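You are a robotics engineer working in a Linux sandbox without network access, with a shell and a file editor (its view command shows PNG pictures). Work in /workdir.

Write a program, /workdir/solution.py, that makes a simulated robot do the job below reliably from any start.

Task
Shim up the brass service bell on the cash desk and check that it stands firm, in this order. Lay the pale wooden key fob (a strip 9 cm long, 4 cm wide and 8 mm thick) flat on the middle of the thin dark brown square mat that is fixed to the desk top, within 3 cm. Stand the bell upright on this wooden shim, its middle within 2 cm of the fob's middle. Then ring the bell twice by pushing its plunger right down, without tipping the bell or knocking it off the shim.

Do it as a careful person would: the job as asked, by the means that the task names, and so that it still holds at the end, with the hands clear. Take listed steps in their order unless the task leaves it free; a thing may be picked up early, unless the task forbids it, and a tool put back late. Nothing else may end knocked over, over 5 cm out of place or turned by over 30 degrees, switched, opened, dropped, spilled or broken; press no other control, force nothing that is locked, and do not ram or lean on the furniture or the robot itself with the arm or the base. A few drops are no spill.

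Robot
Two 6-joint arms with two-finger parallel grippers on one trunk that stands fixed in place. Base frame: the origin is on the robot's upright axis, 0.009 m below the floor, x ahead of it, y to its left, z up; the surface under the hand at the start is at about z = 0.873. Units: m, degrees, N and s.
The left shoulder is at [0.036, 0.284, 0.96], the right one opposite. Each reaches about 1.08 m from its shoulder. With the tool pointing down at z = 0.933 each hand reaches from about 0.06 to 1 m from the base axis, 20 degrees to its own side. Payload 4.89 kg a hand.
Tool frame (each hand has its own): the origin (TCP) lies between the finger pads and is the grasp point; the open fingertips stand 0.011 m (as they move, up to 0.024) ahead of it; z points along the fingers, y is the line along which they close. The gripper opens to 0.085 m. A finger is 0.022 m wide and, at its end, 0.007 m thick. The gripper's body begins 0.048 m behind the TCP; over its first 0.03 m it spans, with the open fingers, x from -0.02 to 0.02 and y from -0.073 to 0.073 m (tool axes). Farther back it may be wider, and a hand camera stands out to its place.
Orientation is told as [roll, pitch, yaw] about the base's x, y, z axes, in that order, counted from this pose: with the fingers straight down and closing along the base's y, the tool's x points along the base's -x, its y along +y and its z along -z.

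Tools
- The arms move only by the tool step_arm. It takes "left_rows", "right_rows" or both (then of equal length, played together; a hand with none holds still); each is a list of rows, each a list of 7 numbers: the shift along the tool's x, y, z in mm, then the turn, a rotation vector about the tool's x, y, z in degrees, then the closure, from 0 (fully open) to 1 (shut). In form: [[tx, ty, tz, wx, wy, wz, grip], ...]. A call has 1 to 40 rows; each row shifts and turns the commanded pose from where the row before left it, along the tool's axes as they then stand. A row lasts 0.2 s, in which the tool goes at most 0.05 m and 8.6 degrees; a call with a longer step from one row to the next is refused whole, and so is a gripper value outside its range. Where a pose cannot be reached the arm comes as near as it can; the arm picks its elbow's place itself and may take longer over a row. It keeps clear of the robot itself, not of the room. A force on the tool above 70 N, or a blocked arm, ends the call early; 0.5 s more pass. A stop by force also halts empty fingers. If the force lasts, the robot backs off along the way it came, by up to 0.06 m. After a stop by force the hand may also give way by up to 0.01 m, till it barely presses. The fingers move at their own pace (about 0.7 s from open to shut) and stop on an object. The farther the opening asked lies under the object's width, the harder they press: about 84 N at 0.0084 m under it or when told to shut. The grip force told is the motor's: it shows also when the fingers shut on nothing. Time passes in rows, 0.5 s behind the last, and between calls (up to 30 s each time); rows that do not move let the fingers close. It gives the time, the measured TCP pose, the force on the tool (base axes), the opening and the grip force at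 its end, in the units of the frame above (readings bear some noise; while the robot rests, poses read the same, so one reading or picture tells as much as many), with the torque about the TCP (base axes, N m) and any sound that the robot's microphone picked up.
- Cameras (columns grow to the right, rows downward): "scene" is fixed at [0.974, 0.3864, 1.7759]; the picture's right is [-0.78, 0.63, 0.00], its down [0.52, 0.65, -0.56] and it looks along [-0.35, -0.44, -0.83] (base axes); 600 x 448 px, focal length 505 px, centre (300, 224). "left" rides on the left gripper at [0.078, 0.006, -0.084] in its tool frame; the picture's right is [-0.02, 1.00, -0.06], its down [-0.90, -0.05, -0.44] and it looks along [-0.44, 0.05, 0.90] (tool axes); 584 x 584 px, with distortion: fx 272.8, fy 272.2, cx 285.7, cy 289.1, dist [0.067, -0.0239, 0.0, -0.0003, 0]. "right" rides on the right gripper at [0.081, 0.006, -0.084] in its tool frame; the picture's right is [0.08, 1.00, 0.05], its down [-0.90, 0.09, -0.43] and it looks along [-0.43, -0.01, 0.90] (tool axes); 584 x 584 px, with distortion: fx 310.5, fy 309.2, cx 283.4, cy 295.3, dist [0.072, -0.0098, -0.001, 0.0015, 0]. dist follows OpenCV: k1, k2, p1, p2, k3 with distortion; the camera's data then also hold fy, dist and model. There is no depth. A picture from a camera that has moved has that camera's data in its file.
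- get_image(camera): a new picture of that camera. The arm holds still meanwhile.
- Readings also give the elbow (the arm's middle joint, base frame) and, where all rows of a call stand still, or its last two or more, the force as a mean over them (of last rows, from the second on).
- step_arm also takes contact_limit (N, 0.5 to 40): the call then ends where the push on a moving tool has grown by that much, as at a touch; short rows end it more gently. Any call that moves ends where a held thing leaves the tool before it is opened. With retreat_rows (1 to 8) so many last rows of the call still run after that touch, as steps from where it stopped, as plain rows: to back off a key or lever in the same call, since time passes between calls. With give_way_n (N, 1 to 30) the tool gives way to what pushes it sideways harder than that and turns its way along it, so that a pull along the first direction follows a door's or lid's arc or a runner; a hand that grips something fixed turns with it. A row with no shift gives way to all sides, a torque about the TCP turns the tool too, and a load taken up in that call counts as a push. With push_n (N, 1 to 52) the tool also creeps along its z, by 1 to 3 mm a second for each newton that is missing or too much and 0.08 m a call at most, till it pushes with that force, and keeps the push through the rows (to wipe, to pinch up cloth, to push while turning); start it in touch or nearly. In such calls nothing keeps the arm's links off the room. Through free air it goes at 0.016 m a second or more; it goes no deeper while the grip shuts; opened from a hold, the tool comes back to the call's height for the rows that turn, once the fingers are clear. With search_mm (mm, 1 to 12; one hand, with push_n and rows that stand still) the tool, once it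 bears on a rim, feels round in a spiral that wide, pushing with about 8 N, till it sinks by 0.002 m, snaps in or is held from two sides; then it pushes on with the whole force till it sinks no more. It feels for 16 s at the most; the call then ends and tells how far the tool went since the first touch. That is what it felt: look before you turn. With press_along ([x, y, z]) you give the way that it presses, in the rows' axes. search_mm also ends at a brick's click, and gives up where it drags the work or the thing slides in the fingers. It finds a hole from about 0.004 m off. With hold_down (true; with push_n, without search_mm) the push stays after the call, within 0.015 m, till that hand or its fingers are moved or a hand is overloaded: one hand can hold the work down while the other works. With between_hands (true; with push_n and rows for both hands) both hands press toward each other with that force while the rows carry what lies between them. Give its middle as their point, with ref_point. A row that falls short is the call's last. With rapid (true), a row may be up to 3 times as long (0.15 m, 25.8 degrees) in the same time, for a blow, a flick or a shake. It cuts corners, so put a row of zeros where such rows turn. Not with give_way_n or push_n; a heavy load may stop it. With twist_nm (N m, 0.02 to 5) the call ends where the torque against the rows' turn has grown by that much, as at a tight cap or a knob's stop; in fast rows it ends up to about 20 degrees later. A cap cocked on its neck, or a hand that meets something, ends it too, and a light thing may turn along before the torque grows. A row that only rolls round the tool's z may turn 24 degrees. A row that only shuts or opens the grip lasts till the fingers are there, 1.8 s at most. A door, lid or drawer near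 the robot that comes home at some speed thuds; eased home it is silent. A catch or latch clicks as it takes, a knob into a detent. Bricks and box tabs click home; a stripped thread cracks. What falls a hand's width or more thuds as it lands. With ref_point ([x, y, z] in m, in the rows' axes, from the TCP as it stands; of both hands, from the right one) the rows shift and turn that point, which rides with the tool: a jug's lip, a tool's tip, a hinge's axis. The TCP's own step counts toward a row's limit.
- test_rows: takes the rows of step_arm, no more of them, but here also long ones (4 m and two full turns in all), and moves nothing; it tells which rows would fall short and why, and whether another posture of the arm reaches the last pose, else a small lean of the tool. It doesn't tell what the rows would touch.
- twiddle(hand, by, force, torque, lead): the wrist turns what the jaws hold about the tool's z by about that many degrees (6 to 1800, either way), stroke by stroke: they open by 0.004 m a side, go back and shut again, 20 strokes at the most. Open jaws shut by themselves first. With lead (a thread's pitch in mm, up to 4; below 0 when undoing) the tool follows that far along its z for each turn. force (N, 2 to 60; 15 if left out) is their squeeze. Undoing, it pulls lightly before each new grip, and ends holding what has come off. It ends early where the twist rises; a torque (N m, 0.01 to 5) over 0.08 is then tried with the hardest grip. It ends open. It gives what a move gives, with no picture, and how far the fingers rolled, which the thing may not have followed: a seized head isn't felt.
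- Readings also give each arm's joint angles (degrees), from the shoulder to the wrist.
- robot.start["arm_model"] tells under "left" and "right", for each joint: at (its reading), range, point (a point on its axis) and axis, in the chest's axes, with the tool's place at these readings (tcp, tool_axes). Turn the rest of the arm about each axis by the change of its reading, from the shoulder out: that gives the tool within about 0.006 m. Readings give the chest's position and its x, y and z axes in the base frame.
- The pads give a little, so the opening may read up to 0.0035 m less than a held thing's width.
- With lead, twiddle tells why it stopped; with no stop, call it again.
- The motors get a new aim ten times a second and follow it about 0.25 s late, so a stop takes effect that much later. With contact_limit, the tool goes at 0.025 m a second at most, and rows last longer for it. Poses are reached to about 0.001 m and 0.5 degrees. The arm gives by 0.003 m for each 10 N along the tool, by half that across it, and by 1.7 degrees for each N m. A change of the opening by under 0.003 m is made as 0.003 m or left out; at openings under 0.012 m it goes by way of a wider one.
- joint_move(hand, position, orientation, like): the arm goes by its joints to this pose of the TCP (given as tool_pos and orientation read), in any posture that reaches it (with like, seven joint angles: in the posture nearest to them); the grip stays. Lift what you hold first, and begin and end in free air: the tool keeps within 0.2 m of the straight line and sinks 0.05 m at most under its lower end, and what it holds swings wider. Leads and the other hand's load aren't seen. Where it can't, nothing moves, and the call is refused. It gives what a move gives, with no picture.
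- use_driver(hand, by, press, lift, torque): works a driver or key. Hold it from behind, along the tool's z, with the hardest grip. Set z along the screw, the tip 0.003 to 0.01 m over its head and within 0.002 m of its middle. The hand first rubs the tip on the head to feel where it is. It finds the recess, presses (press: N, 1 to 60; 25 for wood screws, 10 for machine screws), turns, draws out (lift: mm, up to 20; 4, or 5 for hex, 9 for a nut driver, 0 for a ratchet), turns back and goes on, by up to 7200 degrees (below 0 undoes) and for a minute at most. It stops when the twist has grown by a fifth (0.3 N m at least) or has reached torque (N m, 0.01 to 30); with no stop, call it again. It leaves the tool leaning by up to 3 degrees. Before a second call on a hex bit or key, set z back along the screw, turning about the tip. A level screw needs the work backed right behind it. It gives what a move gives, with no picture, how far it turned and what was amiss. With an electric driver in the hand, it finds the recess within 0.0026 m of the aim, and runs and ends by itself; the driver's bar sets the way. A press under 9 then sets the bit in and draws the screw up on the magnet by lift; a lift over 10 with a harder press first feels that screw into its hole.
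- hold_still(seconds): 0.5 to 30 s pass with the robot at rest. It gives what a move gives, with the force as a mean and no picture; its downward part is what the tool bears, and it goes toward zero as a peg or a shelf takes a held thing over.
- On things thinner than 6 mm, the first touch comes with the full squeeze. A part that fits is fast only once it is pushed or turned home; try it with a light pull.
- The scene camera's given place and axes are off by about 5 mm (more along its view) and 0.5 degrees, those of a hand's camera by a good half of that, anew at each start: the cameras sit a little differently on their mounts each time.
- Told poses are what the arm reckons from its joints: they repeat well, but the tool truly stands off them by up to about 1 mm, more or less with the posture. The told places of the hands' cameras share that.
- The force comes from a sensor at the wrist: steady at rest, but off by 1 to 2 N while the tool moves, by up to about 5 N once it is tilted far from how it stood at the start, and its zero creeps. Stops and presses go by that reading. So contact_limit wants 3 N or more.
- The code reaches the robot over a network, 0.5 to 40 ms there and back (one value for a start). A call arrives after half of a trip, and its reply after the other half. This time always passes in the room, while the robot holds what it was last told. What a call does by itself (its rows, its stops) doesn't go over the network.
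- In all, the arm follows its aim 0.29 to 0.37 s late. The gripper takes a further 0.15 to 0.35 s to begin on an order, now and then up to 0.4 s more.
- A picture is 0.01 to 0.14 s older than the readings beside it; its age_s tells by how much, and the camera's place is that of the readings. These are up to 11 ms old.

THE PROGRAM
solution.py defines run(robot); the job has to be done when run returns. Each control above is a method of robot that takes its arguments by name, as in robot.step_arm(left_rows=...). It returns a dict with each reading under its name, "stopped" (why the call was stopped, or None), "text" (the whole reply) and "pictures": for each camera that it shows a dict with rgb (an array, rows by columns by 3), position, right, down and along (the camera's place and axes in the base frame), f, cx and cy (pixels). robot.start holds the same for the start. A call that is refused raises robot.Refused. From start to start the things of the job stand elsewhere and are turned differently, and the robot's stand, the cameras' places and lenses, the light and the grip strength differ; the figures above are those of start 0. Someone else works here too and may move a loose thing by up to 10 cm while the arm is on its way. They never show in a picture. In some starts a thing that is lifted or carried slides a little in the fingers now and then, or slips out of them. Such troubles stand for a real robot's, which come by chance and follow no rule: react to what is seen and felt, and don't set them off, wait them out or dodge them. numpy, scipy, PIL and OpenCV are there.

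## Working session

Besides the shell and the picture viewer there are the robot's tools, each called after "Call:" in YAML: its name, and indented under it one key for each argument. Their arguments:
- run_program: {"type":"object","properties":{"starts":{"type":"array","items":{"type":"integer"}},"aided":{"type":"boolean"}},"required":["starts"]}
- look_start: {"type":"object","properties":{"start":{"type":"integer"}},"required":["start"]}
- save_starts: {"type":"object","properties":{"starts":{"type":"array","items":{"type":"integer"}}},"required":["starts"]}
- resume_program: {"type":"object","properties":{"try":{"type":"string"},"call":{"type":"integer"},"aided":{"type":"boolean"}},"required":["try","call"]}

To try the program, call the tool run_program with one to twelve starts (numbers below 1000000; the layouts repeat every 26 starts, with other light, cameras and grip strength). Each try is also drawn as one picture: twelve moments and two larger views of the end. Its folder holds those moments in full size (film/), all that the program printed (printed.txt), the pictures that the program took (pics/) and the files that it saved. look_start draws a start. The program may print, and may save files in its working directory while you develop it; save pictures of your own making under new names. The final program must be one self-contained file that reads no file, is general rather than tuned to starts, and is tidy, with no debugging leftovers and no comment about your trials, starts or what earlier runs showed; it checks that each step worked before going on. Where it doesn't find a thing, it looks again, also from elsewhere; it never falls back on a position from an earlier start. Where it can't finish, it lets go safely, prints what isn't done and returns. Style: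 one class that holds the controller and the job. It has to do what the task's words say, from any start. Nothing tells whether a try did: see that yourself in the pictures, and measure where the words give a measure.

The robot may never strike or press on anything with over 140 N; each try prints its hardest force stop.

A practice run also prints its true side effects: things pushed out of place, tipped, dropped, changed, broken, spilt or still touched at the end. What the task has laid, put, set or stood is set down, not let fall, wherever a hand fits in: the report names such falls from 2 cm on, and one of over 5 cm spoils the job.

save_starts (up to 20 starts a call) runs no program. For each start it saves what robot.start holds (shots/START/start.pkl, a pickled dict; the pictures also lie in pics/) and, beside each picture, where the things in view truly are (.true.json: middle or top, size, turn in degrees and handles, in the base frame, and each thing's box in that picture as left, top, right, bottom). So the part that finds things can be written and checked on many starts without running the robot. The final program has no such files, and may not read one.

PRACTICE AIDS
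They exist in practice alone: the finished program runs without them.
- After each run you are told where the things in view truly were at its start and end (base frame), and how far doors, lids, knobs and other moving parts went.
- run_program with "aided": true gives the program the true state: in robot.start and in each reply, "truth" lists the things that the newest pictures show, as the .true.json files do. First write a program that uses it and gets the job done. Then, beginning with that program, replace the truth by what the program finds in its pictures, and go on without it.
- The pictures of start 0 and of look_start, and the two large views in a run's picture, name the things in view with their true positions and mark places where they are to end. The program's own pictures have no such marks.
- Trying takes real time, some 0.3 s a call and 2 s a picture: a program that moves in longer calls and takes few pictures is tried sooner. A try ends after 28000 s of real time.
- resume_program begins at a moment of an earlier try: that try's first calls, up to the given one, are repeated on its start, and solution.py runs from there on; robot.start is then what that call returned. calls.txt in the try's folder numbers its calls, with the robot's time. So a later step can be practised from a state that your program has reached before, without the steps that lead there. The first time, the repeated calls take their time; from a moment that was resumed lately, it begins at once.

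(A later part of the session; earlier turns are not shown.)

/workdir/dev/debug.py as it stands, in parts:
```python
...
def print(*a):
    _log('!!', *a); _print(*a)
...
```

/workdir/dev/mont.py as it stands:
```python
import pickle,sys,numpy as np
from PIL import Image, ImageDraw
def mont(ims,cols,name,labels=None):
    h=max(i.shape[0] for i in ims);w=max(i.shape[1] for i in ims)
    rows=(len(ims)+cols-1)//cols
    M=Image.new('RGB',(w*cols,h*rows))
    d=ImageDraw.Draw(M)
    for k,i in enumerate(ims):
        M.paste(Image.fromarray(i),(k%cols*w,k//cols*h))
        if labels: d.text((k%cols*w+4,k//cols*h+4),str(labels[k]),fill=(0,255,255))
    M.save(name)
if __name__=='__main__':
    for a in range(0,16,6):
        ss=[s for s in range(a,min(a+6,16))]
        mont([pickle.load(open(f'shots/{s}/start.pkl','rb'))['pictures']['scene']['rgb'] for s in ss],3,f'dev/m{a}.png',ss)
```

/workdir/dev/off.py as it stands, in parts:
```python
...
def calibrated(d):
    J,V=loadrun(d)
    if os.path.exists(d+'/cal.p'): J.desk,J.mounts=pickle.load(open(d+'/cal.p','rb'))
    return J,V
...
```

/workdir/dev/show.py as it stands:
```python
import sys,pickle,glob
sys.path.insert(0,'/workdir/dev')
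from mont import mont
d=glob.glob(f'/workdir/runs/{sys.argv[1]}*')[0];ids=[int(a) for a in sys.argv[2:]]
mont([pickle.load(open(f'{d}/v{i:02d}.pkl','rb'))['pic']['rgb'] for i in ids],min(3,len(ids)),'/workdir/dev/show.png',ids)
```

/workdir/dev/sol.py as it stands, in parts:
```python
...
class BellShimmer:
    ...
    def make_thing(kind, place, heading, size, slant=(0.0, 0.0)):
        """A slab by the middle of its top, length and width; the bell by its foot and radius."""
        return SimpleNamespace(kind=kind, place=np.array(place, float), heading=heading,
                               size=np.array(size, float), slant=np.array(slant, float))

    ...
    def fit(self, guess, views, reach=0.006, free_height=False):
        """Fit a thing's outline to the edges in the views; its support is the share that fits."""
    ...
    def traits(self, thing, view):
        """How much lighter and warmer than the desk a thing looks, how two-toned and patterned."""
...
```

```bash
cd /workdir/runs; cut -c1-230 006_start0/log.txt | head -70; echo; cut -c1-260 006_start1/log.txt
```

```text
  c1 pic v00 left
  c2 pic v01 right
  c3 t3.4 l n13 [0.3195, 0.5997, 1.154] [-150.    0.] F [0.5, -0.1, 0.2] w 0.0851 0.1 q [109.2, -29.8] ('f', [0.562, -0.218, 0.877], 0) ('b', [0.751, -0.049, 0.894], 0) -0.0
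  c4 t6.1 r n10 [0.32, -0.5999, 1.1541] [150.   0.] F [0.9, 0.6, 0.1] w 0.0851 0.1 q [109.3, -30.0] ('f', [0.562, -0.218, 0.877], 0) ('b', [0.751, -0.049, 0.894], 0) -0.0
  c5 pic v02 scene
  c6 t9.2 r n12 [0.5795, -0.3, 1.1539] [95. 30.] F [0.6, -1.1, -0.9] w 0.0851 0.0 q [87.0, 67.2] ('f', [0.562, -0.218, 0.877], 0) ('b', [0.751, -0.049, 0.894], 0) -0.0
  c7 pic v03 right
  c8 t11.6 r n8 [0.4995, -0.1, 1.1537] [55. 30.] F [2.0, -0.6, -0.7] w 0.0851 0.0 q [107.5, 141.8] ('f', [0.562, -0.218, 0.877], 0) ('b', [0.751, -0.049, 0.894], 0) -0.0
  c9 pic v04 right
  c10 t13.7 r n7 [0.7194, -0.1204, 1.1534] [30. 45.] F [1.4, 1.0, -0.5] w 0.0851 0.0 q [95.2, 164.5] ('f', [0.562, -0.218, 0.877], 0) ('b', [0.751, -0.049, 0.894], 0) -0.0
  c11 pic v05 right
  c12 t17.1 r n13 [0.5794, -0.2999, 1.1532] [95. 30.] F [1.1, -0.7, -1.4] w 0.0851 0.0 q [87.4, 67.3] ('f', [0.562, -0.218, 0.877], 0) ('b', [0.751, -0.049, 0.894], 0) -0.0
  c13 t20.2 r n12 [0.3197, -0.5998, 1.154] [150.   0.] F [0.3, 0.7, 0.0] w 0.0851 0.0 q [109.2, -29.6] ('f', [0.562, -0.218, 0.877], 0) ('b', [0.751, -0.049, 0.894], 0) -0.0
  c14 t23.3 l n12 [0.58, 0.3002, 1.1542] [-95.  30.] F [-0.3, 0.5, -0.4] w 0.0851 0.1 q [87.0, 67.4] ('f', [0.562, -0.218, 0.877], 0) ('b', [0.751, -0.049, 0.894], 0) -0.0
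  c15 t24.4 l n2 [0.58, 0.3003, 1.1541] [-95.  30.] F [-0.7, 0.0, -0.5] w 0.0851 0.2 q [87.1, 67.3] ('f', [0.562, -0.218, 0.877], 0) ('b', [0.751, -0.049, 0.894], 0) -0.0
  c16 pic v06 left
  c17 t26.7 l n8 [0.5, 0.1002, 1.1542] [-55.  30.] F [-0.1, 0.0, 0.2] w 0.0851 0.0 q [107.5, 141.9] ('f', [0.562, -0.218, 0.877], 0) ('b', [0.751, -0.049, 0.894], 0) -0.0
  c18 pic v07 left
  c19 t28.8 l n7 [0.7198, 0.121, 1.1543] [-30.  45.] F [-1.3, 0.7, 0.0] w 0.0851 0.0 q [95.0, 164.5] ('f', [0.562, -0.218, 0.877], 0) ('b', [0.751, -0.049, 0.894], 0) -0.0
  c20 pic v08 left
cal 0.8725 [-2.  -1.   2.8  3.1 -4.8 -0.1] [-0.8  0.1  3.2 -5.4 -4.5 -1.4] [-0.9 -1.3 -9.4  0.7  4.3 -2.7]
find mat [0.9495 0.0289 0.8745] 42 [151.5 151.5] s1.00 n6 [-0.33 -0.37  0.02  0.15] err [-0.5 -0.1 -0.5]
find fob [ 0.5606 -0.2185  0.8805] 36 [83.6 36.4] s1.00 n6 [0.48 0.03 0.01 0.03] err [-1.4 -0.5 -0.5]
find bell [ 0.7511 -0.0488  0.8725] 0 [37.6] s0.92 n8 [ 0.   -0.03  1.16  0.39] err [ 0.1  0.2 -0.5]
plan fob right {'cost': 0.847, 'grip': [0.561, -0.219, 0.895, 36.158, 30.0], 'opening': 0.058, 'point': [0.949, 0.029, 0.875], 'heading': 38.775, 'lean': 27}
  c21 t53.0 l n13 [0.5797, 0.3004, 1.154] [-95.  30.] F [0.6, -0.5, 0.2] w 0.0851 0.2 q [87.3, 67.6] ('f', [0.562, -0.218, 0.877], 0) ('b', [0.751, -0.049, 0.894], 0) -0.0
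  c22 t56.1 l n12 [0.3198, 0.5997, 1.154] [-150.    0.] F [0.3, 0.3, -0.1] w 0.0851 0.1 q [109.1, -29.8] ('f', [0.562, -0.218, 0.877], 0) ('b', [0.751, -0.049, 0.894], 0) -0.0
  c23 t59.2 r n12 [0.5793, -0.3001, 1.1532] [95. 30.] F [1.3, -1.2, -1.9] w 0.0851 0.0 q [87.3, 67.6] ('f', [0.562, -0.218, 0.877], 0) ('b', [0.751, -0.049, 0.894], 0) -0.0
  c24 t62.1 r n11 [0.5597, -0.219, 1.0126] [36. 30.] F [0.1, -0.4, -0.3] w 0.0851 0.2 q [124.7, 146.8] ('f', [0.562, -0.218, 0.877], 0) ('b', [0.751, -0.049, 0.894], 0) -0.0
  c25 pic v09 right
confirm fob [ 0.5607 -0.2188  0.8805] 36 [82.8 36. ] s1.00 n1 [0.22 0.29 0.04 0.02] err [-1.3 -0.8 -0.5]
  c26 t66.7 r n11 [0.5591, -0.2191, 0.92] [36. 30.] F [1.1, -0.1, -0.7] w 0.0584 0.1 q [131.8, 146.8] ('f', [0.554, -0.281, 0.877], 0) ('b', [0.751, -0.049, 0.894], 0) -0.0
  c27 pic v10 right
find fob NONE
confirm fob NONE
!! Trouble: the fob is not where it was.
  c28 t69.1 r n5 [0.5588, -0.2191, 1.0118] [36. 30.] F [1.1, 0.0, -0.5] w 0.0584 0.1 q [124.8, 146.8] ('f', [0.554, -0.281, 0.877], 0) ('b', [0.751, -0.049, 0.894], 0) -0.0
  c29 t70.8 r n2 [0.5587, -0.219, 1.0119] [36. 30.] F [1.4, 0.4, -0.8] w 0.0851 0.0 q [124.8, 146.8] ('f', [0.554, -0.281, 0.877], 0) ('b', [0.751, -0.049, 0.894], 0) -0.0
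  c30 t72.3 r n4 [0.4784, -0.3055, 1.0219] [47. 33.] F [0.2, 0.3, -0.9] w 0.0851 0.0 q [135.0, 116.6] ('f', [0.554, -0.281, 0.877], 0) ('b', [0.751, -0.049, 0.894], 0) -0.0
  c31 pic v11 right
  c32 t73.8 r n4 [0.5333, -0.2478, 1.0221] [47. 33.] F [0.4, -0.2, -0.5] w 0.0851 0.2 q [128.4, 129.7] ('f', [0.554, -0.281, 0.877], 0) ('b', [0.751, -0.049, 0.894], 0) -0.0
  c33 pic v12 right
find fob [ 0.5534 -0.2814  0.879 ] 36 [84.3 36.7] s1.00 n2 [0.38 0.21 0.01 0.02] err [-0.6 -0.4 -2. ]
plan fob right {'cost': 0.151, 'grip': [0.555, -0.28, 0.895, 35.755, 24.0], 'opening': 0.059, 'point': [0.949, 0.029, 0.875], 'heading': 38.775, 'lean': 27}
  c34 t76.8 r n4 [0.5554, -0.2803, 1.0124] [36. 24.] F [0.2, -0.2, -0.7] w 0.0851 0.0 q [122.9, 139.8] ('f', [0.554, -0.281, 0.877], 0) ('b', [0.751, -0.049, 0.894], 0) -0.0
  c35 pic v13 right
confirm fob [ 0.553  -0.2809  0.8805] 36 [82.8 36. ] s0.98 n1 [0.12 0.29 0.04 0.02] err [-1.   0.1 -0.5]
  c36 t81.4 r n11 [0.5551, -0.2796, 0.919] [36. 24.] F [0.6, -0.2, -0.6] w 0.0592 0.1 q [130.8, 139.9] ('f', [0.554, -0.281, 0.877], 0) ('b', [0.751, -0.049, 0.894], 0) -0.0
  c37 pic v14 right
find fob NONE
confirm fob NONE
!! Trouble: the fob is not where it was.
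  c38 t83.8 r n5 [0.5547, -0.2799, 1.0129] [36. 24.] F [0.7, -0.2, -0.3] w 0.0592 0.1 q [123.0, 139.9] ('f', [0.554, -0.281, 0.877], 0) ('b', [0.751, -0.049, 0.894], 0) -0.0
  c39 t85.4 r n2 [0.5546, -0.2799, 1.0129] [36. 24.] F [0.6, -0.6, -0.3] w 0.0851 0.0 q [123.0, 139.9] ('f', [0.554, -0.281, 0.877], 0) ('b', [0.751, -0.049, 0.894], 0) -0.0
  c40 t87.1 r n5 [0.4619, -0.359, 1.0225] [41. 33.] F [1.2, 0.4, -1.2] w 0.0851 0.0 q [137.2, 111.9] ('f', [0.554, -0.281, 0.877], 0) ('b', [0.751, -0.049, 0.894], 0) -0.0
  c41 pic v15 right
  c42 t88.7 r n4 [0.5227, -0.3073, 1.0224] [41. 33.] F [0.9, 0.2, -1.2] w 0.0851 0.1 q [131.6, 126.8] ('f', [0.554, -0.281, 0.877], 0) ('b', [0.751, -0.049, 0.894], 0) -0.0
  c43 pic v16 right
find fob [ 0.5524 -0.2814  0.8812] 36 [82.7 35.6] s0.98 n2 [0.32 0.08 0.02 0.02] err [-1.6 -0.4  0.2]
plan fob right {'cost': 0.153, 'grip': [0.554, -0.28, 0.895, 35.631, 24.0], 'opening': 0.058, 'point': [0.949, 0.029, 0.875], 'heading': 38.775, 'lean': 27}
  c44 t91.3 r n3 [0.554, -0.2801, 1.0128] [36. 24.] F [0.2, 0.1, -0.8] w 0.0851 0.1 q [123.2, 139.8] ('f', [0.554, -0.281, 0.877], 0) ('b', [0.751, -0.049, 0.894], 0) -0.0
  c45 pic v17 right
confirm fob [ 0.5528 -0.2809  0.8805] 35 [82.7 35.9] s0.96 n1 [0.12 0.27 0.05 0.02] err [-1.2  0.1 -0.5]
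  c46 t96.0 r n11 [0.5544, -0.2802, 0.9205] [36. 24.] F [0.8, -0.1, -0.5] w 0.0584 0.0 q [131.0, 139.8] ('f', [0.554, -0.281, 0.877], 0) ('b', [0.751, -0.049, 0.894], 0) -0.0
  c47 pic v18 right
find fob NONE
confirm fob NONE
!! Trouble: the fob is not where it was.
  c48 t98.4 r n5 [0.5548, -0.2806, 1.0122] [36. 24.] F [0.7, -0.5, -1.4] w 0.0584 0.1 q [122.9, 139.7] ('f', [0.554, -0.281, 0.877], 0) ('b', [0.751, -0.049, 0.894], 0) -0.0
  c49 t100.1 r n2 [0.5549, -0.2806, 1.0122] [36. 24.] F [0.7, -0.3, -1.6] w 0.0851 0.1 q [122.9, 139.7] ('f', [0.554, -0.281, 0.877], 0) ('b', [0.751, -0.049, 0.894], 0) -0.0

  c1 pic v00 left
  c2 pic v01 right
  c3 t3.3 l n13 [0.3195, 0.6001, 1.1944] [-150.    0.] F [0.6, 0.3, -0.2] w 0.0852 0.1 q [102.6, -30.3] ('f', [0.491, -0.019, 0.936], 0) ('b', [0.769, 0.0, 0.955], 0) -0.0
  c4 t6.5 r n13 [0.3188, -0.5996, 1.1941] [150.   0.] F [-0.2, 0.0, 0.3] w 0.0852 0.1 q [102.6, -30.0] ('f', [0.491, -0.019, 0.936], 0) ('b', [0.769, 0.0, 0.955], 0) -0.0
  c5 pic v02 scene
  c6 t9.5 r n12 [0.5799, -0.3, 1.1945] [95. 30.] F [0.1, -0.7, -0.7] w 0.0852 0.0 q [80.7, 67.6] ('f', [0.491, -0.019, 0.936], 0) ('b', [0.769, 0.0, 0.955], 0) -0.0
  c7 pic v03 right
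  c8 t11.7 r n8 [0.4994, -0.1001, 1.1952] [55. 30.] F [0.0, -0.2, -0.2] w 0.0852 0.0 q [102.0, 141.8] ('f', [0.491, -0.019, 0.936], 0) ('b', [0.769, 0.0, 0.955], 0) -0.0
  c9 pic v04 right
  c10 t13.8 r n7 [0.7201, -0.1206, 1.1944] [30. 45.] F [-0.5, -0.5, 0.2] w 0.0852 0.0 q [90.8, 164.5] ('f', [0.491, -0.019, 0.936], 0) ('b', [0.769, 0.0, 0.955], 0) -0.0
  c11 pic v05 right
  c12 t17.0 r n13 [0.5801, -0.3002, 1.1948] [95. 30.] F [0.0, -0.2, -0.5] w 0.0852 0.0 q [80.8, 67.5] ('f', [0.491, -0.019, 0.936], 0) ('b', [0.769, 0.0, 0.955], 0) -0.0
  c13 t20.0 r n12 [0.3189, -0.5991, 1.195] [150.   0.] F [0.0, 0.0, -0.2] w 0.0852 0.0 q [102.5, -29.5] ('f', [0.491, -0.019, 0.936], 0) ('b', [0.769, 0.0, 0.955], 0) -0.0
  c14 t23.0 l n12 [0.5798, 0.2997, 1.1947] [-95.  30.] F [1.1, 1.9, -1.5] w 0.0852 0.0 q [80.9, 67.5] ('f', [0.491, -0.019, 0.936], 0) ('b', [0.769, 0.0, 0.955], 0) -0.0
  c15 t24.0 l n2 [0.5797, 0.3002, 1.1947] [-95.  30.] F [0.8, 1.6, -1.3] w 0.0852 0.1 q [81.0, 67.4] ('f', [0.491, -0.019, 0.936], 0) ('b', [0.769, 0.0, 0.955], 0) -0.0
  c16 pic v06 left
  c17 t26.2 l n8 [0.5, 0.1005, 1.1946] [-55.  30.] F [1.3, 1.0, -0.6] w 0.0852 0.1 q [102.0, 141.7] ('f', [0.491, -0.019, 0.936], 0) ('b', [0.769, 0.0, 0.955], 0) -0.0
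  c18 pic v07 left
  c19 t28.3 l n7 [0.7197, 0.1208, 1.1941] [-30.  45.] F [2.1, 0.5, -0.4] w 0.0852 0.1 q [90.9, 164.6] ('f', [0.491, -0.019, 0.936], 0) ('b', [0.769, 0.0, 0.955], 0) -0.0
  c20 pic v08 left
cal 0.9307 [ 4.1 -1.8  5.3 -2.5 -3.2 -8.8] [ 0.8  2.3  5.  -0.9  0.7  2. ] [ 2.6  1.6 -0.9 -3.6  1.6  0.2]
find mat [ 0.9775 -0.0814  0.9327] 2 [165.6 164.9] s1.00 n8 [-0.22 -0.33  0.01  0.13] err [ 0.5 -1.4 -1.3]
find fob [ 0.4915 -0.019   0.9387] 172 [90.7 39.4] s1.00 n7 [0.38 0.04 0.   0.04] err [ 0.5 -0.  -1.3]
find bell [ 0.7704 -0.0008  0.9307] 0 [40.8] s0.97 n9 [-0.12  0.12  1.45  0.39] err [ 1.4 -0.8 -1.3]
plan fob right {'cost': 5.668, 'grip': [0.49, -0.019, 0.954, 171.745, 24.0], 'opening': 0.051, 'point': [0.977, -0.081, 0.933], 'heading': 32.266, 'lean': 24}
  c21 t52.9 l n13 [0.58, 0.3004, 1.1947] [-95.  30.] F [1.3, 2.0, -1.4] w 0.0852 0.0 q [80.9, 67.5] ('f', [0.491, -0.019, 0.936], 0) ('b', [0.769, 0.0, 0.955], 0) -0.0
  c22 t55.9 l n12 [0.3195, 0.5997, 1.1941] [-150.    0.] F [0.9, -0.1, 0.1] w 0.0852 0.1 q [102.7, -29.7] ('f', [0.491, -0.019, 0.936], 0) ('b', [0.769, 0.0, 0.955], 0) -0.0
  c23 t58.9 r n12 [0.5797, -0.3002, 1.1949] [95. 30.] F [0.0, -0.3, -0.9] w 0.0852 0.1 q [80.7, 67.5] ('f', [0.491, -0.019, 0.936], 0) ('b', [0.769, 0.0, 0.955], 0) -0.0
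  c24 t62.3 r n14 [0.4898, -0.0184, 1.0709] [172.  24.] F [0.1, -0.7, -0.6] w 0.0852 0.1 q [72.7, 30.8] ('f', [0.491, -0.019, 0.936], 0) ('b', [0.769, 0.0, 0.955], 0) -0.0
  c25 pic v09 right
confirm fob [ 0.4924 -0.019   0.9387] 172 [91.  39.9] s1.00 n1 [0.32 0.08 0.02 0.05] err [ 1.4 -0.  -1.3]
  c26 t66.8 r n11 [0.4908, -0.0193, 0.9804] [172.  24.] F [0.0, -0.7, -0.4] w 0.0512 0.1 q [82.9, 30.7] ('f', [0.491, -0.019, 0.936], 0) ('b', [0.769, 0.0, 0.955], 0) -0.0
  c27 pic v10 right
confirm fob [ 0.4926 -0.0184  0.9387] 172 [90.9 40.3] s0.98 n1 [0.27 0.2  0.05 0.06] err [ 1.6  0.6 -1.3]
  c28 t68.3 r n18 [0.4908, -0.0191, 0.9759] [172.  24.] F [0.6, -0.3, -0.4] w 0.0512 0.0 q [83.3, 30.8] ('f', [0.491, -0.019, 0.936], 0) ('b', [0.769, 0.0, 0.955], 0) -0.0 stopped in row 4 (right hand): the force on the tool changed by as much as was asked; th
  c29 t69.1 r n1 [0.4909, -0.0191, 0.976] [171.  24.] F [0.5, -0.6, -0.6] w 0.0512 0.1 q [83.3, 30.7] ('f', [0.491, -0.019, 0.936], 0) ('b', [0.769, 0.0, 0.955], 0) -0.0
!! Trouble: the fingers did not get down beside the fob.
  c30 t70.7 r n5 [0.4905, -0.0194, 1.0699] [171.  24.] F [0.4, -0.2, -1.2] w 0.0512 0.0 q [73.2, 30.2] ('f', [0.491, -0.019, 0.936], 0) ('b', [0.769, 0.0, 0.955], 0) -0.0
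  c31 t72.1 r n2 [0.4905, -0.0194, 1.0699] [171.  24.] F [0.4, -0.3, -0.9] w 0.0852 0.0 q [73.1, 30.2] ('f', [0.491, -0.019, 0.936], 0) ('b', [0.769, 0.0, 0.955], 0) -0.0
  c32 t76.5 r n19 [0.4478, -0.1299, 1.0802] [68. 33.] F [-0.4, 0.2, -0.4] w 0.0852 0.1 q [122.9, 121.4] ('f', [0.491, -0.019, 0.936], 0) ('b', [0.769, 0.0, 0.955], 0) -0.0
  c33 pic v11 right
  c34 t77.7 r n3 [0.478, -0.0559, 1.0797] [68. 33.] F [-0.4, -0.1, -0.7] w 0.0852 0.1 q [115.9, 132.1] ('f', [0.491, -0.019, 0.936], 0) ('b', [0.769, 0.0, 0.955], 0) -0.0
  c35 pic v12 right
find fob [ 0.4922 -0.0194  0.9366] 172 [91.4 39. ] s1.00 n2 [0.17 0.07 0.01 0.04] err [ 1.2 -0.4 -3.4]
plan fob right {'cost': 6.021, 'grip': [0.499, -0.021, 0.951, 171.872, 48.0], 'opening': 0.061, 'point': [0.977, -0.081, 0.933], 'heading': 32.266, 'lean': 30}
  c36 t83.6 r n19 [0.4985, -0.0208, 1.0704] [172.  48.] F [0.9, -1.3, -1.2] w 0.0852 0.2 q [55.9, 19.6] ('f', [0.491, -0.019, 0.936], 0) ('b', [0.769, 0.0, 0.955], 0) -0.0
  c37 pic v13 right
confirm fob [ 0.4918 -0.0188  0.9387] 172 [91.  38.4] s0.96 n1 [0.2  0.11 0.02 0.04] err [ 0.8  0.2 -1.3]
  c38 t88.2 r n11 [0.499, -0.0191, 0.9765] [172.  48.] F [0.9, -1.1, -1.4] w 0.0612 0.1 q [66.2, 19.4] ('f', [0.491, -0.019, 0.936], 0) ('b', [0.769, 0.0, 0.955], 0) -0.0
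  c39 pic v14 right
confirm fob [ 0.4928 -0.0184  0.9387] 172 [91.2 38.5] s0.92 n1 [0.45 0.15 0.03 0.05] err [ 1.8  0.6 -1.3]
  c40 t91.6 r n17 [0.4997, -0.0194, 0.9527] [172.  48.] F [1.2, -0.9, -0.4] w 0.0612 0.1 q [68.1, 20.1] ('f', [0.491, -0.019, 0.936], 0) ('b', [0.769, 0.0, 0.955], 0) -0.0 stopped in row 14 (right hand): the force on the tool changed by as much as was asked; t
  c41 t92.4 r n1 [0.4996, -0.0194, 0.9527] [172.  48.] F [1.4, -1.1, -0.7] w 0.0612 0.1 q [68.2, 20.1] ('f', [0.491, -0.019, 0.936], 0) ('b', [0.769, 0.0, 0.955], 0) -0.0
cal 0.932 [ 4.5 -2.4  4.6 -2.3 -3.2 -8.6] [ 0.7  2.3  3.7 -1.   1.3  2.2] [ 1.8  0.7 -2.2 -5.1  2.8  0.4]
  c42 t96.4 r n1 [0.4995, -0.0193, 0.9561] [172.  48.] F [1.1, -1.3, -1.7] w 0.0612 0.0 q [67.9, 20.1] ('f', [0.491, -0.019, 0.936], 0) ('b', [0.769, 0.0, 0.955], 0) -0.0
  c43 t98.8 r n2 [0.4995, -0.0193, 0.9562] [172.  48.] F [1.0, -1.4, -1.4] w 0.0413 89.5 q [67.9, 20.1] ('f', [0.491, -0.018, 0.936], 0) ('b', [0.769, 0.0, 0.955], 0) -0.0
  c44 t100.6 r n6 [0.4998, -0.0197, 1.0717] [172.  48.] F [0.8, -1.7, -2.2] w 0.0413 89.5 q [54.9, 20.1] ('f', [0.492, -0.018, 1.051], 0) ('b', [0.769, 0.0, 0.955], 0) -0.0
  c45 t106.2 r n25 [0.9439, -0.1038, 1.0711] [32. 30.] F [-0.7, 0.0, -0.2] w 0.0413 89.5 q [38.3, 159.4] ('f', [0.944, -0.103, 1.05], 18) ('b', [0.769, 0.0, 0.955], 0) -0.0
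  c46 t107.6 r n4 [0.9777, -0.0822, 1.0088] [32. 30.] F [-0.6, -0.2, 0.1] w 0.0413 89.5 q [29.7, 160.3] ('f', [0.978, -0.081, 0.987], 18) ('b', [0.769, 0.0, 0.955], 0) -0.0
  c47 t111.6 r n17 [0.9782, -0.0824, 0.9706] [32. 30.] F [-3.6, -2.0, 14.8] w 0.0413 89.9 q [36.6, 160.4] ('f', [0.979, -0.081, 0.949], 14) ('b', [0.769, 0.0, 0.955], 0) -0.0
  c48 t113.6 r n2 [0.979, -0.0828, 0.9704] [32. 30.] F [-0.9, -0.1, 0.2] w 0.0665 0.1 q [36.5, 160.4] ('f', [0.98, -0.082, 0.938], 0) ('b', [0.769, 0.0, 0.955], 0) -0.0
  c49 t115.0 r n4 [0.9721, -0.086, 0.9926] [32. 30.] F [-0.9, 0.1, -0.5] w 0.0665 0.2 q [34.6, 160.2] ('f', [0.98, -0.082, 0.938], 0) ('b', [0.769, 0.0, 0.955], 0) -0.0
  c50 t116.4 r n4 [0.9716, -0.0858, 1.0711] [32. 30.] F [-0.5, -0.1, -0.8] w 0.0665 0.1 q [20.9, 160.2] ('f', [0.98, -0.082, 0.938], 0) ('b', [0.769, 0.0, 0.955], 0) -0.0
  c51 t117.8 r n2 [0.9715, -0.0857, 1.0716] [32. 30.] F [-0.8, -0.1, -0.5] w 0.0852 0.1 q [20.8, 160.2] ('f', [0.98, -0.082, 0.938], 0) ('b', [0.769, 0.0, 0.955], 0) -0.0
  c52 t119.2 r n4 [0.8931, -0.1668, 1.0821] [45. 33.] F [-0.7, -0.1, -0.4] w 0.0852 0.1 q [58.3, 142.2] ('f', [0.98, -0.082, 0.938], 0) ('b', [0.769, 0.0, 0.955], 0) -0.0
  c53 pic v15 right
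  c54 t120.6 r n3 [0.9495, -0.11, 1.082] [45. 33.] F [-0.7, -0.3, 0.1] w 0.0852 0.0 q [35.4, 145.8] ('f', [0.98, -0.082, 0.938], 0) ('b', [0.769, 0.0, 0.955], 0) -0.0
  c55 pic v16 right
find fob [ 0.98   -0.0819  0.9414] 32 [91.8 40.1] s1.00 n2 [0.47 0.08 0.01 0.05] err [-0.   0.1 -0.6]
plan bell right {'cost': 15.246, 'grip': [0.767, 0.002, 0.953, 136.182, 27.0], 'opening': 0.085, 'poses': [0.906, -0.144, 0.975, 40.182, 27.0]}
  c56 t125.9 r n17 [0.7508, -0.0085, 1.0721] [136.  27.] F [0.0, -0.8, -0.9] w 0.0852 0.0 q [10.8, 55.5] ('f', [0.98, -0.082, 0.938], 0) ('b', [0.769, 0.0, 0.955], 0) -0.0
  c57 pic v17 right
confirm bell [ 0.7701 -0.001   0.932 ] 0 [41.] s0.90 n1 [-0.03  0.08  1.49  0.6 ] err [ 1.1 -1.  -0. ]
  c58 t130.0 r n10 [0.7677, 0.0014, 0.9934] [136.  27.] F [0.2, -0.8, -0.8] w 0.0852 0.1 q [22.7, 55.9] ('f', [0.98, -0.082, 0.938], 0) ('b', [0.769, 0.0, 0.955], 0) -0.0
  c59 pic v18 right
confirm bell [ 0.7698 -0.001   0.932 ] 0 [41.4] s0.85 n1 [0.1  0.06 1.62 0.55] err [ 0.8 -1.  -0. ]
  c60 t133.0 r n12 [0.7674, 0.0016, 0.9532] [136.  27.] F [0.3, -1.2, -0.6] w 0.0852 0.1 q [30.1, 55.4] ('f', [0.98, -0.082, 0.938], 0) ('b', [0.769, 0.0, 0.955], 0) -0.0
  c61 pic v19 right
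confirm bell [ 0.7705 -0.0014  0.932 ] 0 [41.9] s0.97 n1 [0.11 0.04 1.71 0.58] err [ 1.5 -1.4 -0. ]
  c62 t135.3 r n2 [0.7674, 0.0015, 0.9535] [136.  27.] F [0.1, -0.6, -0.5] w 0.0788 89.7 q [30.1, 55.4] ('f', [0.98, -0.082, 0.938], 0) ('b', [0.769, 0.0, 0.955], 0) -0.0
  c63 t136.5 r n3 [0.7674, 0.0016, 0.9748] [136.  27.] F [0.5, -0.6, -3.6] w 0.0788 89.1 q [26.2, 55.4] ('f', [0.98, -0.082, 0.938], 0) ('b', [0.769, 0.0, 0.976], 0) -0.0
  c64 t140.9 r n19 [0.9073, -0.1433, 0.9752] [40. 27.] F [-0.5, 0.2, -2.5] w 0.0788 88.6 q [58.7, 148.1] ('f', [0.98, -0.082, 0.938], 0) ('b', [0.905, -0.145, 0.976], 0) -0.0
  c65 pic v20 right
confirm fob [ 0.9801 -0.0825  0.942 ] 32 [91.1 40.3] s1.00 n1 [0.51 0.07 0.02 0.05] err [ 0.1 -0.5 -0. ]
  c66 t143.1 r n8 [0.9761, -0.0803, 0.9751] [40. 27.] F [-0.7, -0.2, -3.1] w 0.0788 88.5 q [26.5, 151.5] ('f', [0.98, -0.082, 0.938], 0) ('b', [0.974, -0.082, 0.976], 0) -0.0
  c67 pic v21 right
find bell [ 0.9729 -0.0829  0.9536] 0 [41.9] s0.97 n1 [-0.17  0.31  0.99  0.58] err [-1.1 -0.9  0.6]
confirm bell [ 0.9729 -0.0829  0.9536] 0 [41.9] s0.97 n1 [-0.17  0.31  0.99  0.58] err [-1.1 -0.9  0.6]
  c68 t144.3 r n2 [0.9829, -0.079, 0.9753] [40. 27.] F [-1.0, -0.1, -2.6] w 0.0788 88.2 q [21.9, 151.5] ('f', [0.98, -0.082, 0.938], 0) ('b', [0.981, -0.081, 0.976], 0) -0.0
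  c69 t147.2 r n12 [0.983, -0.0794, 0.964] [40. 27.] F [-0.7, -0.6, -2.0] w 0.0788 88.9 q [23.9, 151.5] ('f', [0.98, -0.082, 0.938], 0) ('b', [0.981, -0.081, 0.965], 0) -0.0 stopped in row 11 (right hand): the force on the tool changed by as much as was asked;
  c70 t148.6 r n2 [0.983, -0.0793, 0.964] [40. 27.] F [-0.4, -0.6, 0.0] w 0.0852 0.0 q [23.8, 151.5] ('f', [0.98, -0.082, 0.938], 0) ('b', [0.981, -0.081, 0.965], 0) -0.0
  c71 t150.0 r n4 [0.9779, -0.0839, 0.9968] [40. 27.] F [-0.3, -0.3, -0.8] w 0.0852 0.0 q [22.5, 151.3] ('f', [0.98, -0.082, 0.938], 0) ('b', [0.981, -0.081, 0.965], 0) -0.0
  c72 t151.4 r n4 [0.9665, -0.088, 1.0719] [40. 27.] F [-0.6, -0.3, -0.7] w 0.0852 0.1 q [11.3, 151.2] ('f', [0.98, -0.082, 0.938], 0) ('b', [0.981, -0.081, 0.965], 0) -0.0
  c73 t153.0 r n4 [0.8946, -0.1681, 1.0823] [45. 33.] F [-0.6, -0.6, -0.7] w 0.0852 0.1 q [58.2, 141.6] ('f', [0.98, -0.082, 0.938], 0) ('b', [0.981, -0.081, 0.965], 0) -0.0
  c74 pic v22 right
  c75 t155.2 r n4 [0.9513, -0.1117, 1.0828] [45. 33.] F [-0.6, -0.2, -0.3] w 0.0852 0.2 q [35.4, 145.3] ('f', [0.98, -0.082, 0.938], 0) ('b', [0.981, -0.081, 0.965], 0) -0.0
  c76 pic v23 right
```

View /workdir/runs/006_start1/film.png

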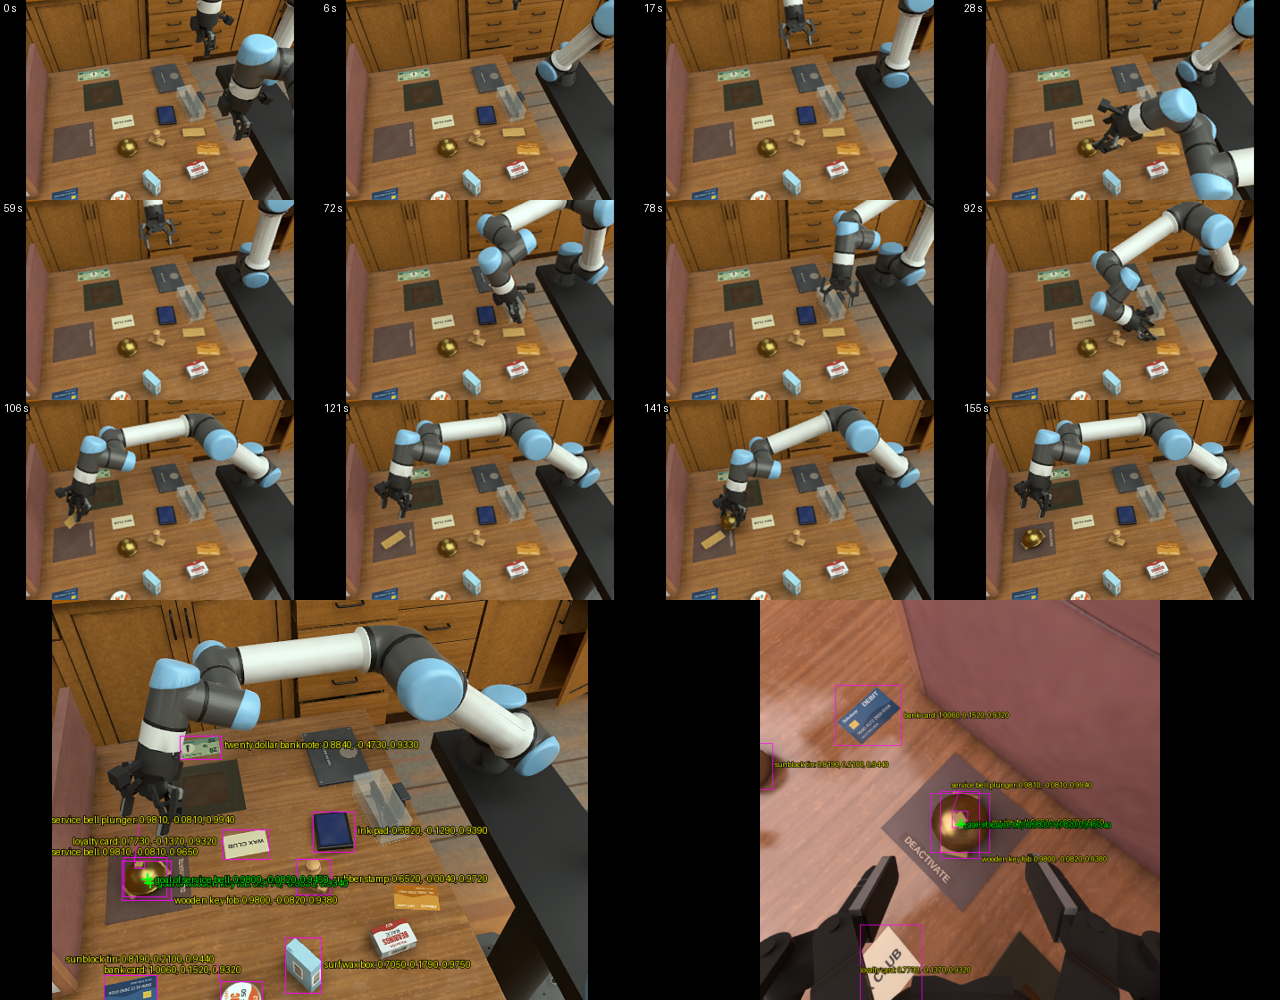

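```bash
cd /workdir; python3 dev/show.py 006_start0 10 13 14; grep -n "c47 \|c28 " runs/006_start1/log.txt
```

```text
35:  c28 t68.3 r n18 [0.4908, -0.0191, 0.9759] [172.  24.] F [0.6, -0.3, -0.4] w 0.0512 0.0 q [83.3, 30.8] ('f', [0.491, -0.019, 0.936], 0) ('b', [0.769, 0.0, 0.955], 0) -0.0 stopped in row 4 (right hand): the force on the tool changed by as much as was asked; the commanded pose now lies on the row's line, as far along as t
60:  c47 t111.6 r n17 [0.9782, -0.0824, 0.9706] [32. 30.] F [-3.6, -2.0, 14.8] w 0.0413 89.9 q [36.6, 160.4] ('f', [0.979, -0.081, 0.949], 14) ('b', [0.769, 0.0, 0.955], 0) -0.0
```

View /workdir/dev/show.png

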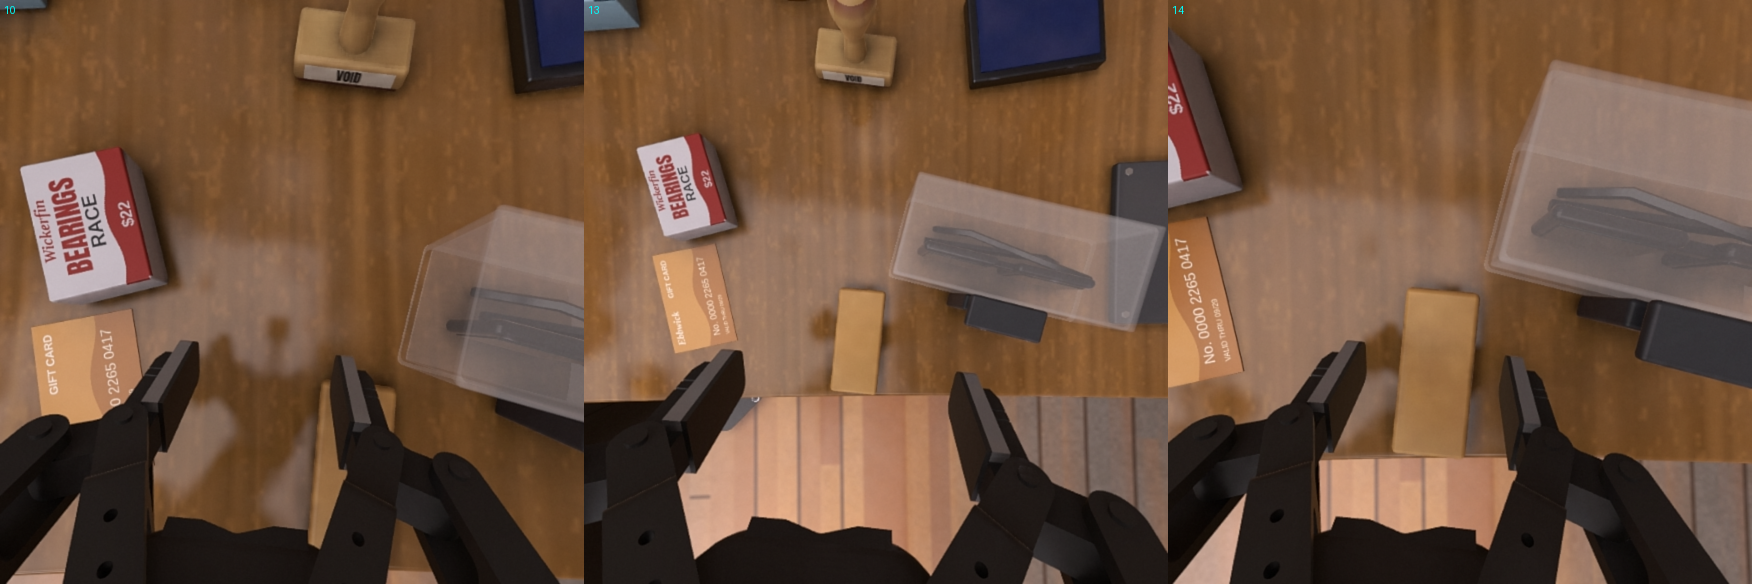

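```bash
cd /workdir/dev; cat > t7.py <<'E'
from off import *
np.set_printoptions(precision=3)
J,V=calibrated('/workdir/runs/006_start0')
v=V[3+14]
g=J.make_thing('fob',[0.553,-0.2809,0.8805],36,[.0828,.036])
s=J.fit(g,[v],reach=.005);print(s.place,s.size,s.support,J.traits(s,v))
E
python3 t7.py; ls ../runs/004_start7 | head -50; cat ../runs/004_start7/printed.txt | tail -60 | cut -c1-200; cat ../runs/006_start1/calls.txt | sed -n 45,50p | cut -c1-400
```

```text
[ 0.553 -0.281  0.88 ] [0.084 0.036] 0.7708333333333334 (np.float32(-0.05131801), np.float64(0.19759368896484375), np.float32(0.11507034), np.float32(0.04206837))
cal.p
calls.txt
film
film.png
log.txt
pics
printed.txt
solution.py
v00.pkl
v01.pkl
v02.pkl
v03.pkl
v04.pkl
v05.pkl
v06.pkl
v07.pkl
v08.pkl
v09.pkl
v10.pkl
v11.pkl
v12.pkl
v13.pkl
v14.pkl
v15.pkl
v16.pkl
v17.pkl
v18.pkl
v19.pkl
v20.pkl
v21.pkl
v22.pkl
v23.pkl
45 106.2 s step_arm
46 107.6 s step_arm
47 111.6 s step_arm
48 113.6 s step_arm
49 115.0 s step_arm
50 116.4 s step_arm
```

```bash
cd /workdir/runs; tail -42 004_start7/log.txt | cut -c1-220; for d in 003*; do echo $d; tail -25 $d/log.txt | cut -c1-200; done
```

```text
grip t 69.8 pos [ 0.8624 -0.0313  0.92  ] err [0.  0.1 0.1] rot [-0.1  0.1 -0.3] F [-2.8 -1.4 -0.5] w 0.0 19.0 q [ 68.5 157.5] None
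    {'name': 'service bell', 'centre': [0.803, -0.056, 0.894], 'yaw': -61.0, 'tilt': 0, 'foot_top_z': [0.873, 0.915]}
lift t 71.3 pos [ 0.8617 -0.0306  0.9221] err [0.2 0.9 0.1] rot [-0.1  0.1 -0.3] F [-2.7 -1.2 -0.8] w 0.0 19.2 q [ 68.7 157.5] None
    {'name': 'service bell', 'centre': [0.803, -0.056, 0.894], 'yaw': -61.0, 'tilt': 0, 'foot_top_z': [0.873, 0.915]}
carry t 74.1 pos [0.9365 0.1052 0.9242] err [0.5 0.1 0.2] rot [-0.   0.1 -0.3] F [-2.9 -1.4 -0.6] w 0.0 18.8 q [ 65.9 160. ] None
    {'name': 'service bell', 'centre': [0.803, -0.056, 0.894], 'yaw': -61.0, 'tilt': 0, 'foot_top_z': [0.873, 0.915]}
carry t 77.0 pos [1.0363 0.0383 0.9233] err [ 0.1 -0.9 -0.7] rot [ 0.1  0.1 -0.3] F [-2.6 -1.5 -0.8] w 0.0 18.3 q [ 21.3 162.8] None
    {'name': 'service bell', 'centre': [0.803, -0.056, 0.894], 'yaw': -61.0, 'tilt': 0, 'foot_top_z': [0.873, 0.915]}
set t 80.6 pos [1.0363 0.0388 0.9076] err [ 0.1 -0.4  3.6] rot [ 0.1  0.1 -0.3] F [-3.1 -1.3  0.9] w 0.0 14.8 q [ 22.3 162.8] stopped in row 14 (left hand): the force on the tool changed by as much as was asked; the comm
     ["stopped in row 14 (left hand): the force on the tool changed by as much as was asked; the commanded pose now lies on the row's line, as far along as the tool got"]
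rest t 82.1 pos [1.0363 0.0387 0.9076] err [ 0.  -0.1  0. ] rot [ 0.1  0.1 -0.3] F [-3.2 -1.1  0.1] w 0.0 14.9 q [ 22.3 162.8] None
    {'name': 'service bell', 'centre': [0.803, -0.056, 0.894], 'yaw': -61.0, 'tilt': 0, 'foot_top_z': [0.873, 0.915]}
 t 84.2 pos [1.0364 0.0388 0.9077] err [0.1 0.  0.1] rot [ 0.1  0.1 -0.3] F [-2.6 -1.5 -0.3] w 0.0853 0.1 q [ 22.3 162.8] None
off t 85.0 pos [1.0236 0.047  0.9371] err [-0.2 -0.  -0.5] rot [-0.  -0.  -0.3] F [-2.8 -1.3 -0.8] w 0.0853 0.0 q [ 30.  162.5] None
off t 86.3 pos [0.9777 0.0775 1.0113] err [-0.  -0.1 -0.7] rot [-0.  -0.  -0.3] F [-2.5 -1.6 -0.9] w 0.0853 0.0 q [ 47.7 161.3] None
    {'name': 'service bell', 'centre': [0.803, -0.056, 0.894], 'yaw': -61.0, 'tilt': 0, 'foot_top_z': [0.873, 0.915]}
    {'name': 'wooden key fob', 'centre': [1.035, 0.033, 0.879], 'yaw': 147.0, 'tilt': 0, 'foot_top_z': [0.875, 0.883]}
 t 89.0 pos [0.9778 0.0774 1.0115] err [ 0.1 -0.2 -0.5] rot [-0.  -0.  -0.3] F [-2.7 -1.3 -1.1] w 0.0 15.0 q [ 47.6 161.3] None
above t 92.5 pos [ 0.7955 -0.051   0.9616] err [0.  0.  0.4] rot [-0.  -0.  -0.3] F [-2.8 -1.1 -0.7] w 0.0 14.5 q [ 79.4 171.2] None
press t 97.4 pos [ 0.796  -0.051   0.9473] err [ 0.5  0.  13.1] rot [-0.1 -0.2 -0.3] F [-2.4 -2.3  2.9] w 0.0 14.7 q [ 79.9 171.2] stopped in row 22 (left hand): the force on the tool changed by as much as was asked; the
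     ['heard: click', "stopped in row 22 (left hand): the force on the tool changed by as much as was asked; the commanded pose now lies on the row's line, as far along as the tool got"]
    {'name': 'service bell plunger', 'centre': [0.803, -0.056, 0.92], 'now': 0.0014}
more t 98.7 pos [ 0.796  -0.0511  0.9468] err [ 0.  -0.1  0.5] rot [-0.  -0.   0.2] F [-2.4 -1.7  3.9] w 0.0 15.1 q [ 79.8 171.7] None
    {'name': 'service bell plunger', 'centre': [0.803, -0.056, 0.919], 'now': 0.0019}
more t 99.9 pos [ 0.7954 -0.0506  0.9465] err [-0.6  0.4  1.2] rot [0.1 0.1 0.2] F [-3.2 -1.   4.7] w 0.0 15.2 q [ 79.9 171.7] None
    {'name': 'service bell plunger', 'centre': [0.803, -0.055, 0.919], 'now': 0.0025}
more t 101.2 pos [ 0.7953 -0.0506  0.9461] err [-0.7  0.4  1.8] rot [-0.  -0.   0.2] F [-2.  -1.   6.3] w 0.0 15.3 q [ 80.  171.7] None
    {'name': 'service bell plunger', 'centre': [0.803, -0.055, 0.918], 'now': 0.0028}
above t 102.5 pos [ 0.7952 -0.0509  0.9602] err [-0.3  0.1 -1. ] rot [0.2 0.3 0.3] F [-2.5 -1.2 -1.1] w 0.0 14.4 q [ 79.4 171.7] None
press t 107.0 pos [ 0.7946 -0.0502  0.9474] err [-0.9  0.8 13.2] rot [-0.1 -0.3  0.3] F [-1.8 -1.8  3.1] w 0.0 15.6 q [ 80.3 171.7] stopped in row 20 (left hand): the force on the tool changed by as much as was asked; th
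     ['heard: click', "stopped in row 20 (left hand): the force on the tool changed by as much as was asked; the commanded pose now lies on the row's line, as far along as the tool got"]
    {'name': 'service bell plunger', 'centre': [0.803, -0.055, 0.92], 'now': 0.0015}
more t 108.3 pos [ 0.7948 -0.0503  0.9468] err [ 0.2 -0.1  0.4] rot [ 0.1  0.2 -0.3] F [-2.3 -1.7  3.7] w 0.0 15.4 q [ 80.  171.2] None
    {'name': 'service bell plunger', 'centre': [0.803, -0.055, 0.919], 'now': 0.0021}
more t 109.6 pos [ 0.7948 -0.0503  0.9466] err [ 0.2 -0.1  1.2] rot [ 0.2  0.1 -0.1] F [-1.7 -0.2  4.3] w 0.0 14.9 q [ 80.  171.2] None
    {'name': 'service bell plunger', 'centre': [0.803, -0.055, 0.919], 'now': 0.0023}
more t 110.8 pos [ 0.7948 -0.0504  0.9462] err [ 0.2 -0.2  1.8] rot [ 0.1  0.1 -0.3] F [-2.2 -1.8  5.7] w 0.0 14.6 q [ 80.1 171.2] None
    {'name': 'service bell plunger', 'centre': [0.803, -0.055, 0.918], 'now': 0.0028}
 t 111.7 pos [ 0.7952 -0.0519  0.9591] err [-0.3 -0.9 -2.1] rot [ 0.2  0.5 -0.2] F [-2.2 -1.7 -1.3] w 0.0 14.4 q [ 79.2 171.3] None
 t 113.1 pos [0.6962 0.0144 1.0482] err [ 1.  -0.5 -1. ] rot [ 0.1  0.3 -0.2] F [-2.7 -1.8 -1. ] w 0.0 14.6 q [ 98.2 169.4] None
    {'name': 'service bell', 'centre': [0.803, -0.055, 0.894], 'yaw': -61.0, 'tilt': 0, 'foot_top_z': [0.873, 0.915]}
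    {'name': 'wooden key fob', 'centre': [1.035, 0.033, 0.879], 'yaw': 147.0, 'tilt': 0, 'foot_top_z': [0.875, 0.883]}
003_start0
    {'name': 'service bell plunger', 'centre': [0.751, -0.049, 0.921], 'now': -0.0}
press t 80.3 pos [ 0.7513 -0.0496  0.9478] err [ 0.3 -0.6 -0.2] rot [0.3 0.  0.4] F [0.5 0.1 0.7] w 0.0 74.0 q [ 42.6 160.5] None
    {'name': 'service bell plunger', 'centre': [0.751, -0.049, 0.921], 'now': -0.0}
press t 81.6 pos [ 0.7513 -0.0496  0.9475] err [ 0.3 -0.6  0.5] rot [0.3 0.  0.4] F [0.5 0.2 2.3] w 0.0 73.6 q [ 42.6 160.5] None
    {'name': 'service bell plunger', 'centre': [0.751, -0.049, 0.921], 'now': 0.0003}
press t 82.9 pos [ 0.7516 -0.0496  0.9468] err [ 0.6 -0.6  0.8] rot [0.3 0.  0.4] F [0.5 0.3 2.8] w 0.0 73.3 q [ 42.7 160.5] None
    {'name': 'service bell plunger', 'centre': [0.751, -0.049, 0.92], 'now': 0.0008}
press t 84.2 pos [ 0.7512 -0.0499  0.946 ] err [ 0.2 -0.9  1. ] rot [ 0.4 -0.1  0.4] F [0.6 0.4 4. ] w 0.0 73.7 q [ 42.8 160.5] None
    {'name': 'service bell plunger', 'centre': [0.751, -0.049, 0.92], 'now': 0.0015}
press t 85.5 pos [ 0.7512 -0.0499  0.9456] err [ 0.2 -0.9  1.6] rot [ 0.4 -0.1  0.4] F [0.7 0.3 4.5] w 0.0 73.3 q [ 42.9 160.5] None
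     ['heard: click']
    {'name': 'service bell plunger', 'centre': [0.751, -0.049, 0.919], 'now': 0.002}
press t 86.8 pos [ 0.7512 -0.0499  0.9447] err [ 0.2 -0.9  1.7] rot [ 0.4 -0.1  0.4] F [0.3 0.2 5.6] w 0.0 73.7 q [ 43.  160.5] None
    {'name': 'service bell plunger', 'centre': [0.751, -0.049, 0.918], 'now': 0.0028}
press t 88.1 pos [ 0.7512 -0.0499  0.9446] err [ 0.2 -0.9  2.6] rot [ 0.3 -0.1  0.4] F [0.3 0.5 6.9] w 0.0 74.3 q [ 43.  160.5] None
    {'name': 'service bell plunger', 'centre': [0.751, -0.049, 0.918], 'now': 0.0028}
press t 89.3 pos [ 0.7512 -0.0499  0.9446] err [ 0.2 -0.9  3.6] rot [ 0.3 -0.1  0.4] F [0.2 0.7 8.8] w 0.0 73.6 q [ 43.1 160.5] None
    {'name': 'service bell plunger', 'centre': [0.751, -0.049, 0.918], 'now': 0.0028}
press t 90.6 pos [ 0.7512 -0.0499  0.9446] err [ 0.2 -0.9  4.6] rot [ 0.3 -0.1  0.4] F [ 0.   0.5 10.5] w 0.0 73.7 q [ 43.1 160.5] None
    {'name': 'service bell plunger', 'centre': [0.751, -0.049, 0.918], 'now': 0.0028}
press t 91.9 pos [ 0.7512 -0.0499  0.9445] err [ 0.2 -0.9  5.5] rot [ 0.3 -0.1  0.4] F [-0.5  0.7 12. ] w 0.0 73.5 q [ 43.2 160.5] None
    {'name': 'service bell plunger', 'centre': [0.751, -0.049, 0.918], 'now': 0.0028}
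press t 93.2 pos [ 0.7512 -0.0499  0.9445] err [ 0.2 -0.9  6.5] rot [ 0.2 -0.2  0.4] F [-0.6  0.9 13.8] w 0.0 73.3 q [ 43.2 160.5] None
    {'name': 'service bell plunger', 'centre': [0.751, -0.049, 0.918], 'now': 0.0028}
up t 94.4 pos [ 0.7511 -0.0497  0.9875] err [ 0.1 -0.7 -0.5] rot [0.3 0.  0.4] F [ 0.8  1.5 -0.8] w 0.0 65.7 q [ 37.3 160.5] None
003_start13
 t 2.9 pos [0.35   0.5501 1.3369] err [ 0.   0.1 -0.4] rot [-0.2 -0.1 -0. ] F [-0.8  0.   0.7] w 0.0853 0.0 q [ 75.3 -49.3] None
a t 6.1 pos [ 0.6687 -0.0529  1.2754] err [-47.3 -17.9   3.4] rot [-0.1 -0.2 11.1] F [-0.8 -0.3 -0.4] w 0.0853 0.1 q [ 1.1 99.1] None
     ['right hand out of reach, approached as far as the arm can: row 12 (row 12: joint 3 at its end (1 is at the shoulder); short by 0.02 m and 4.0 degrees)']
```

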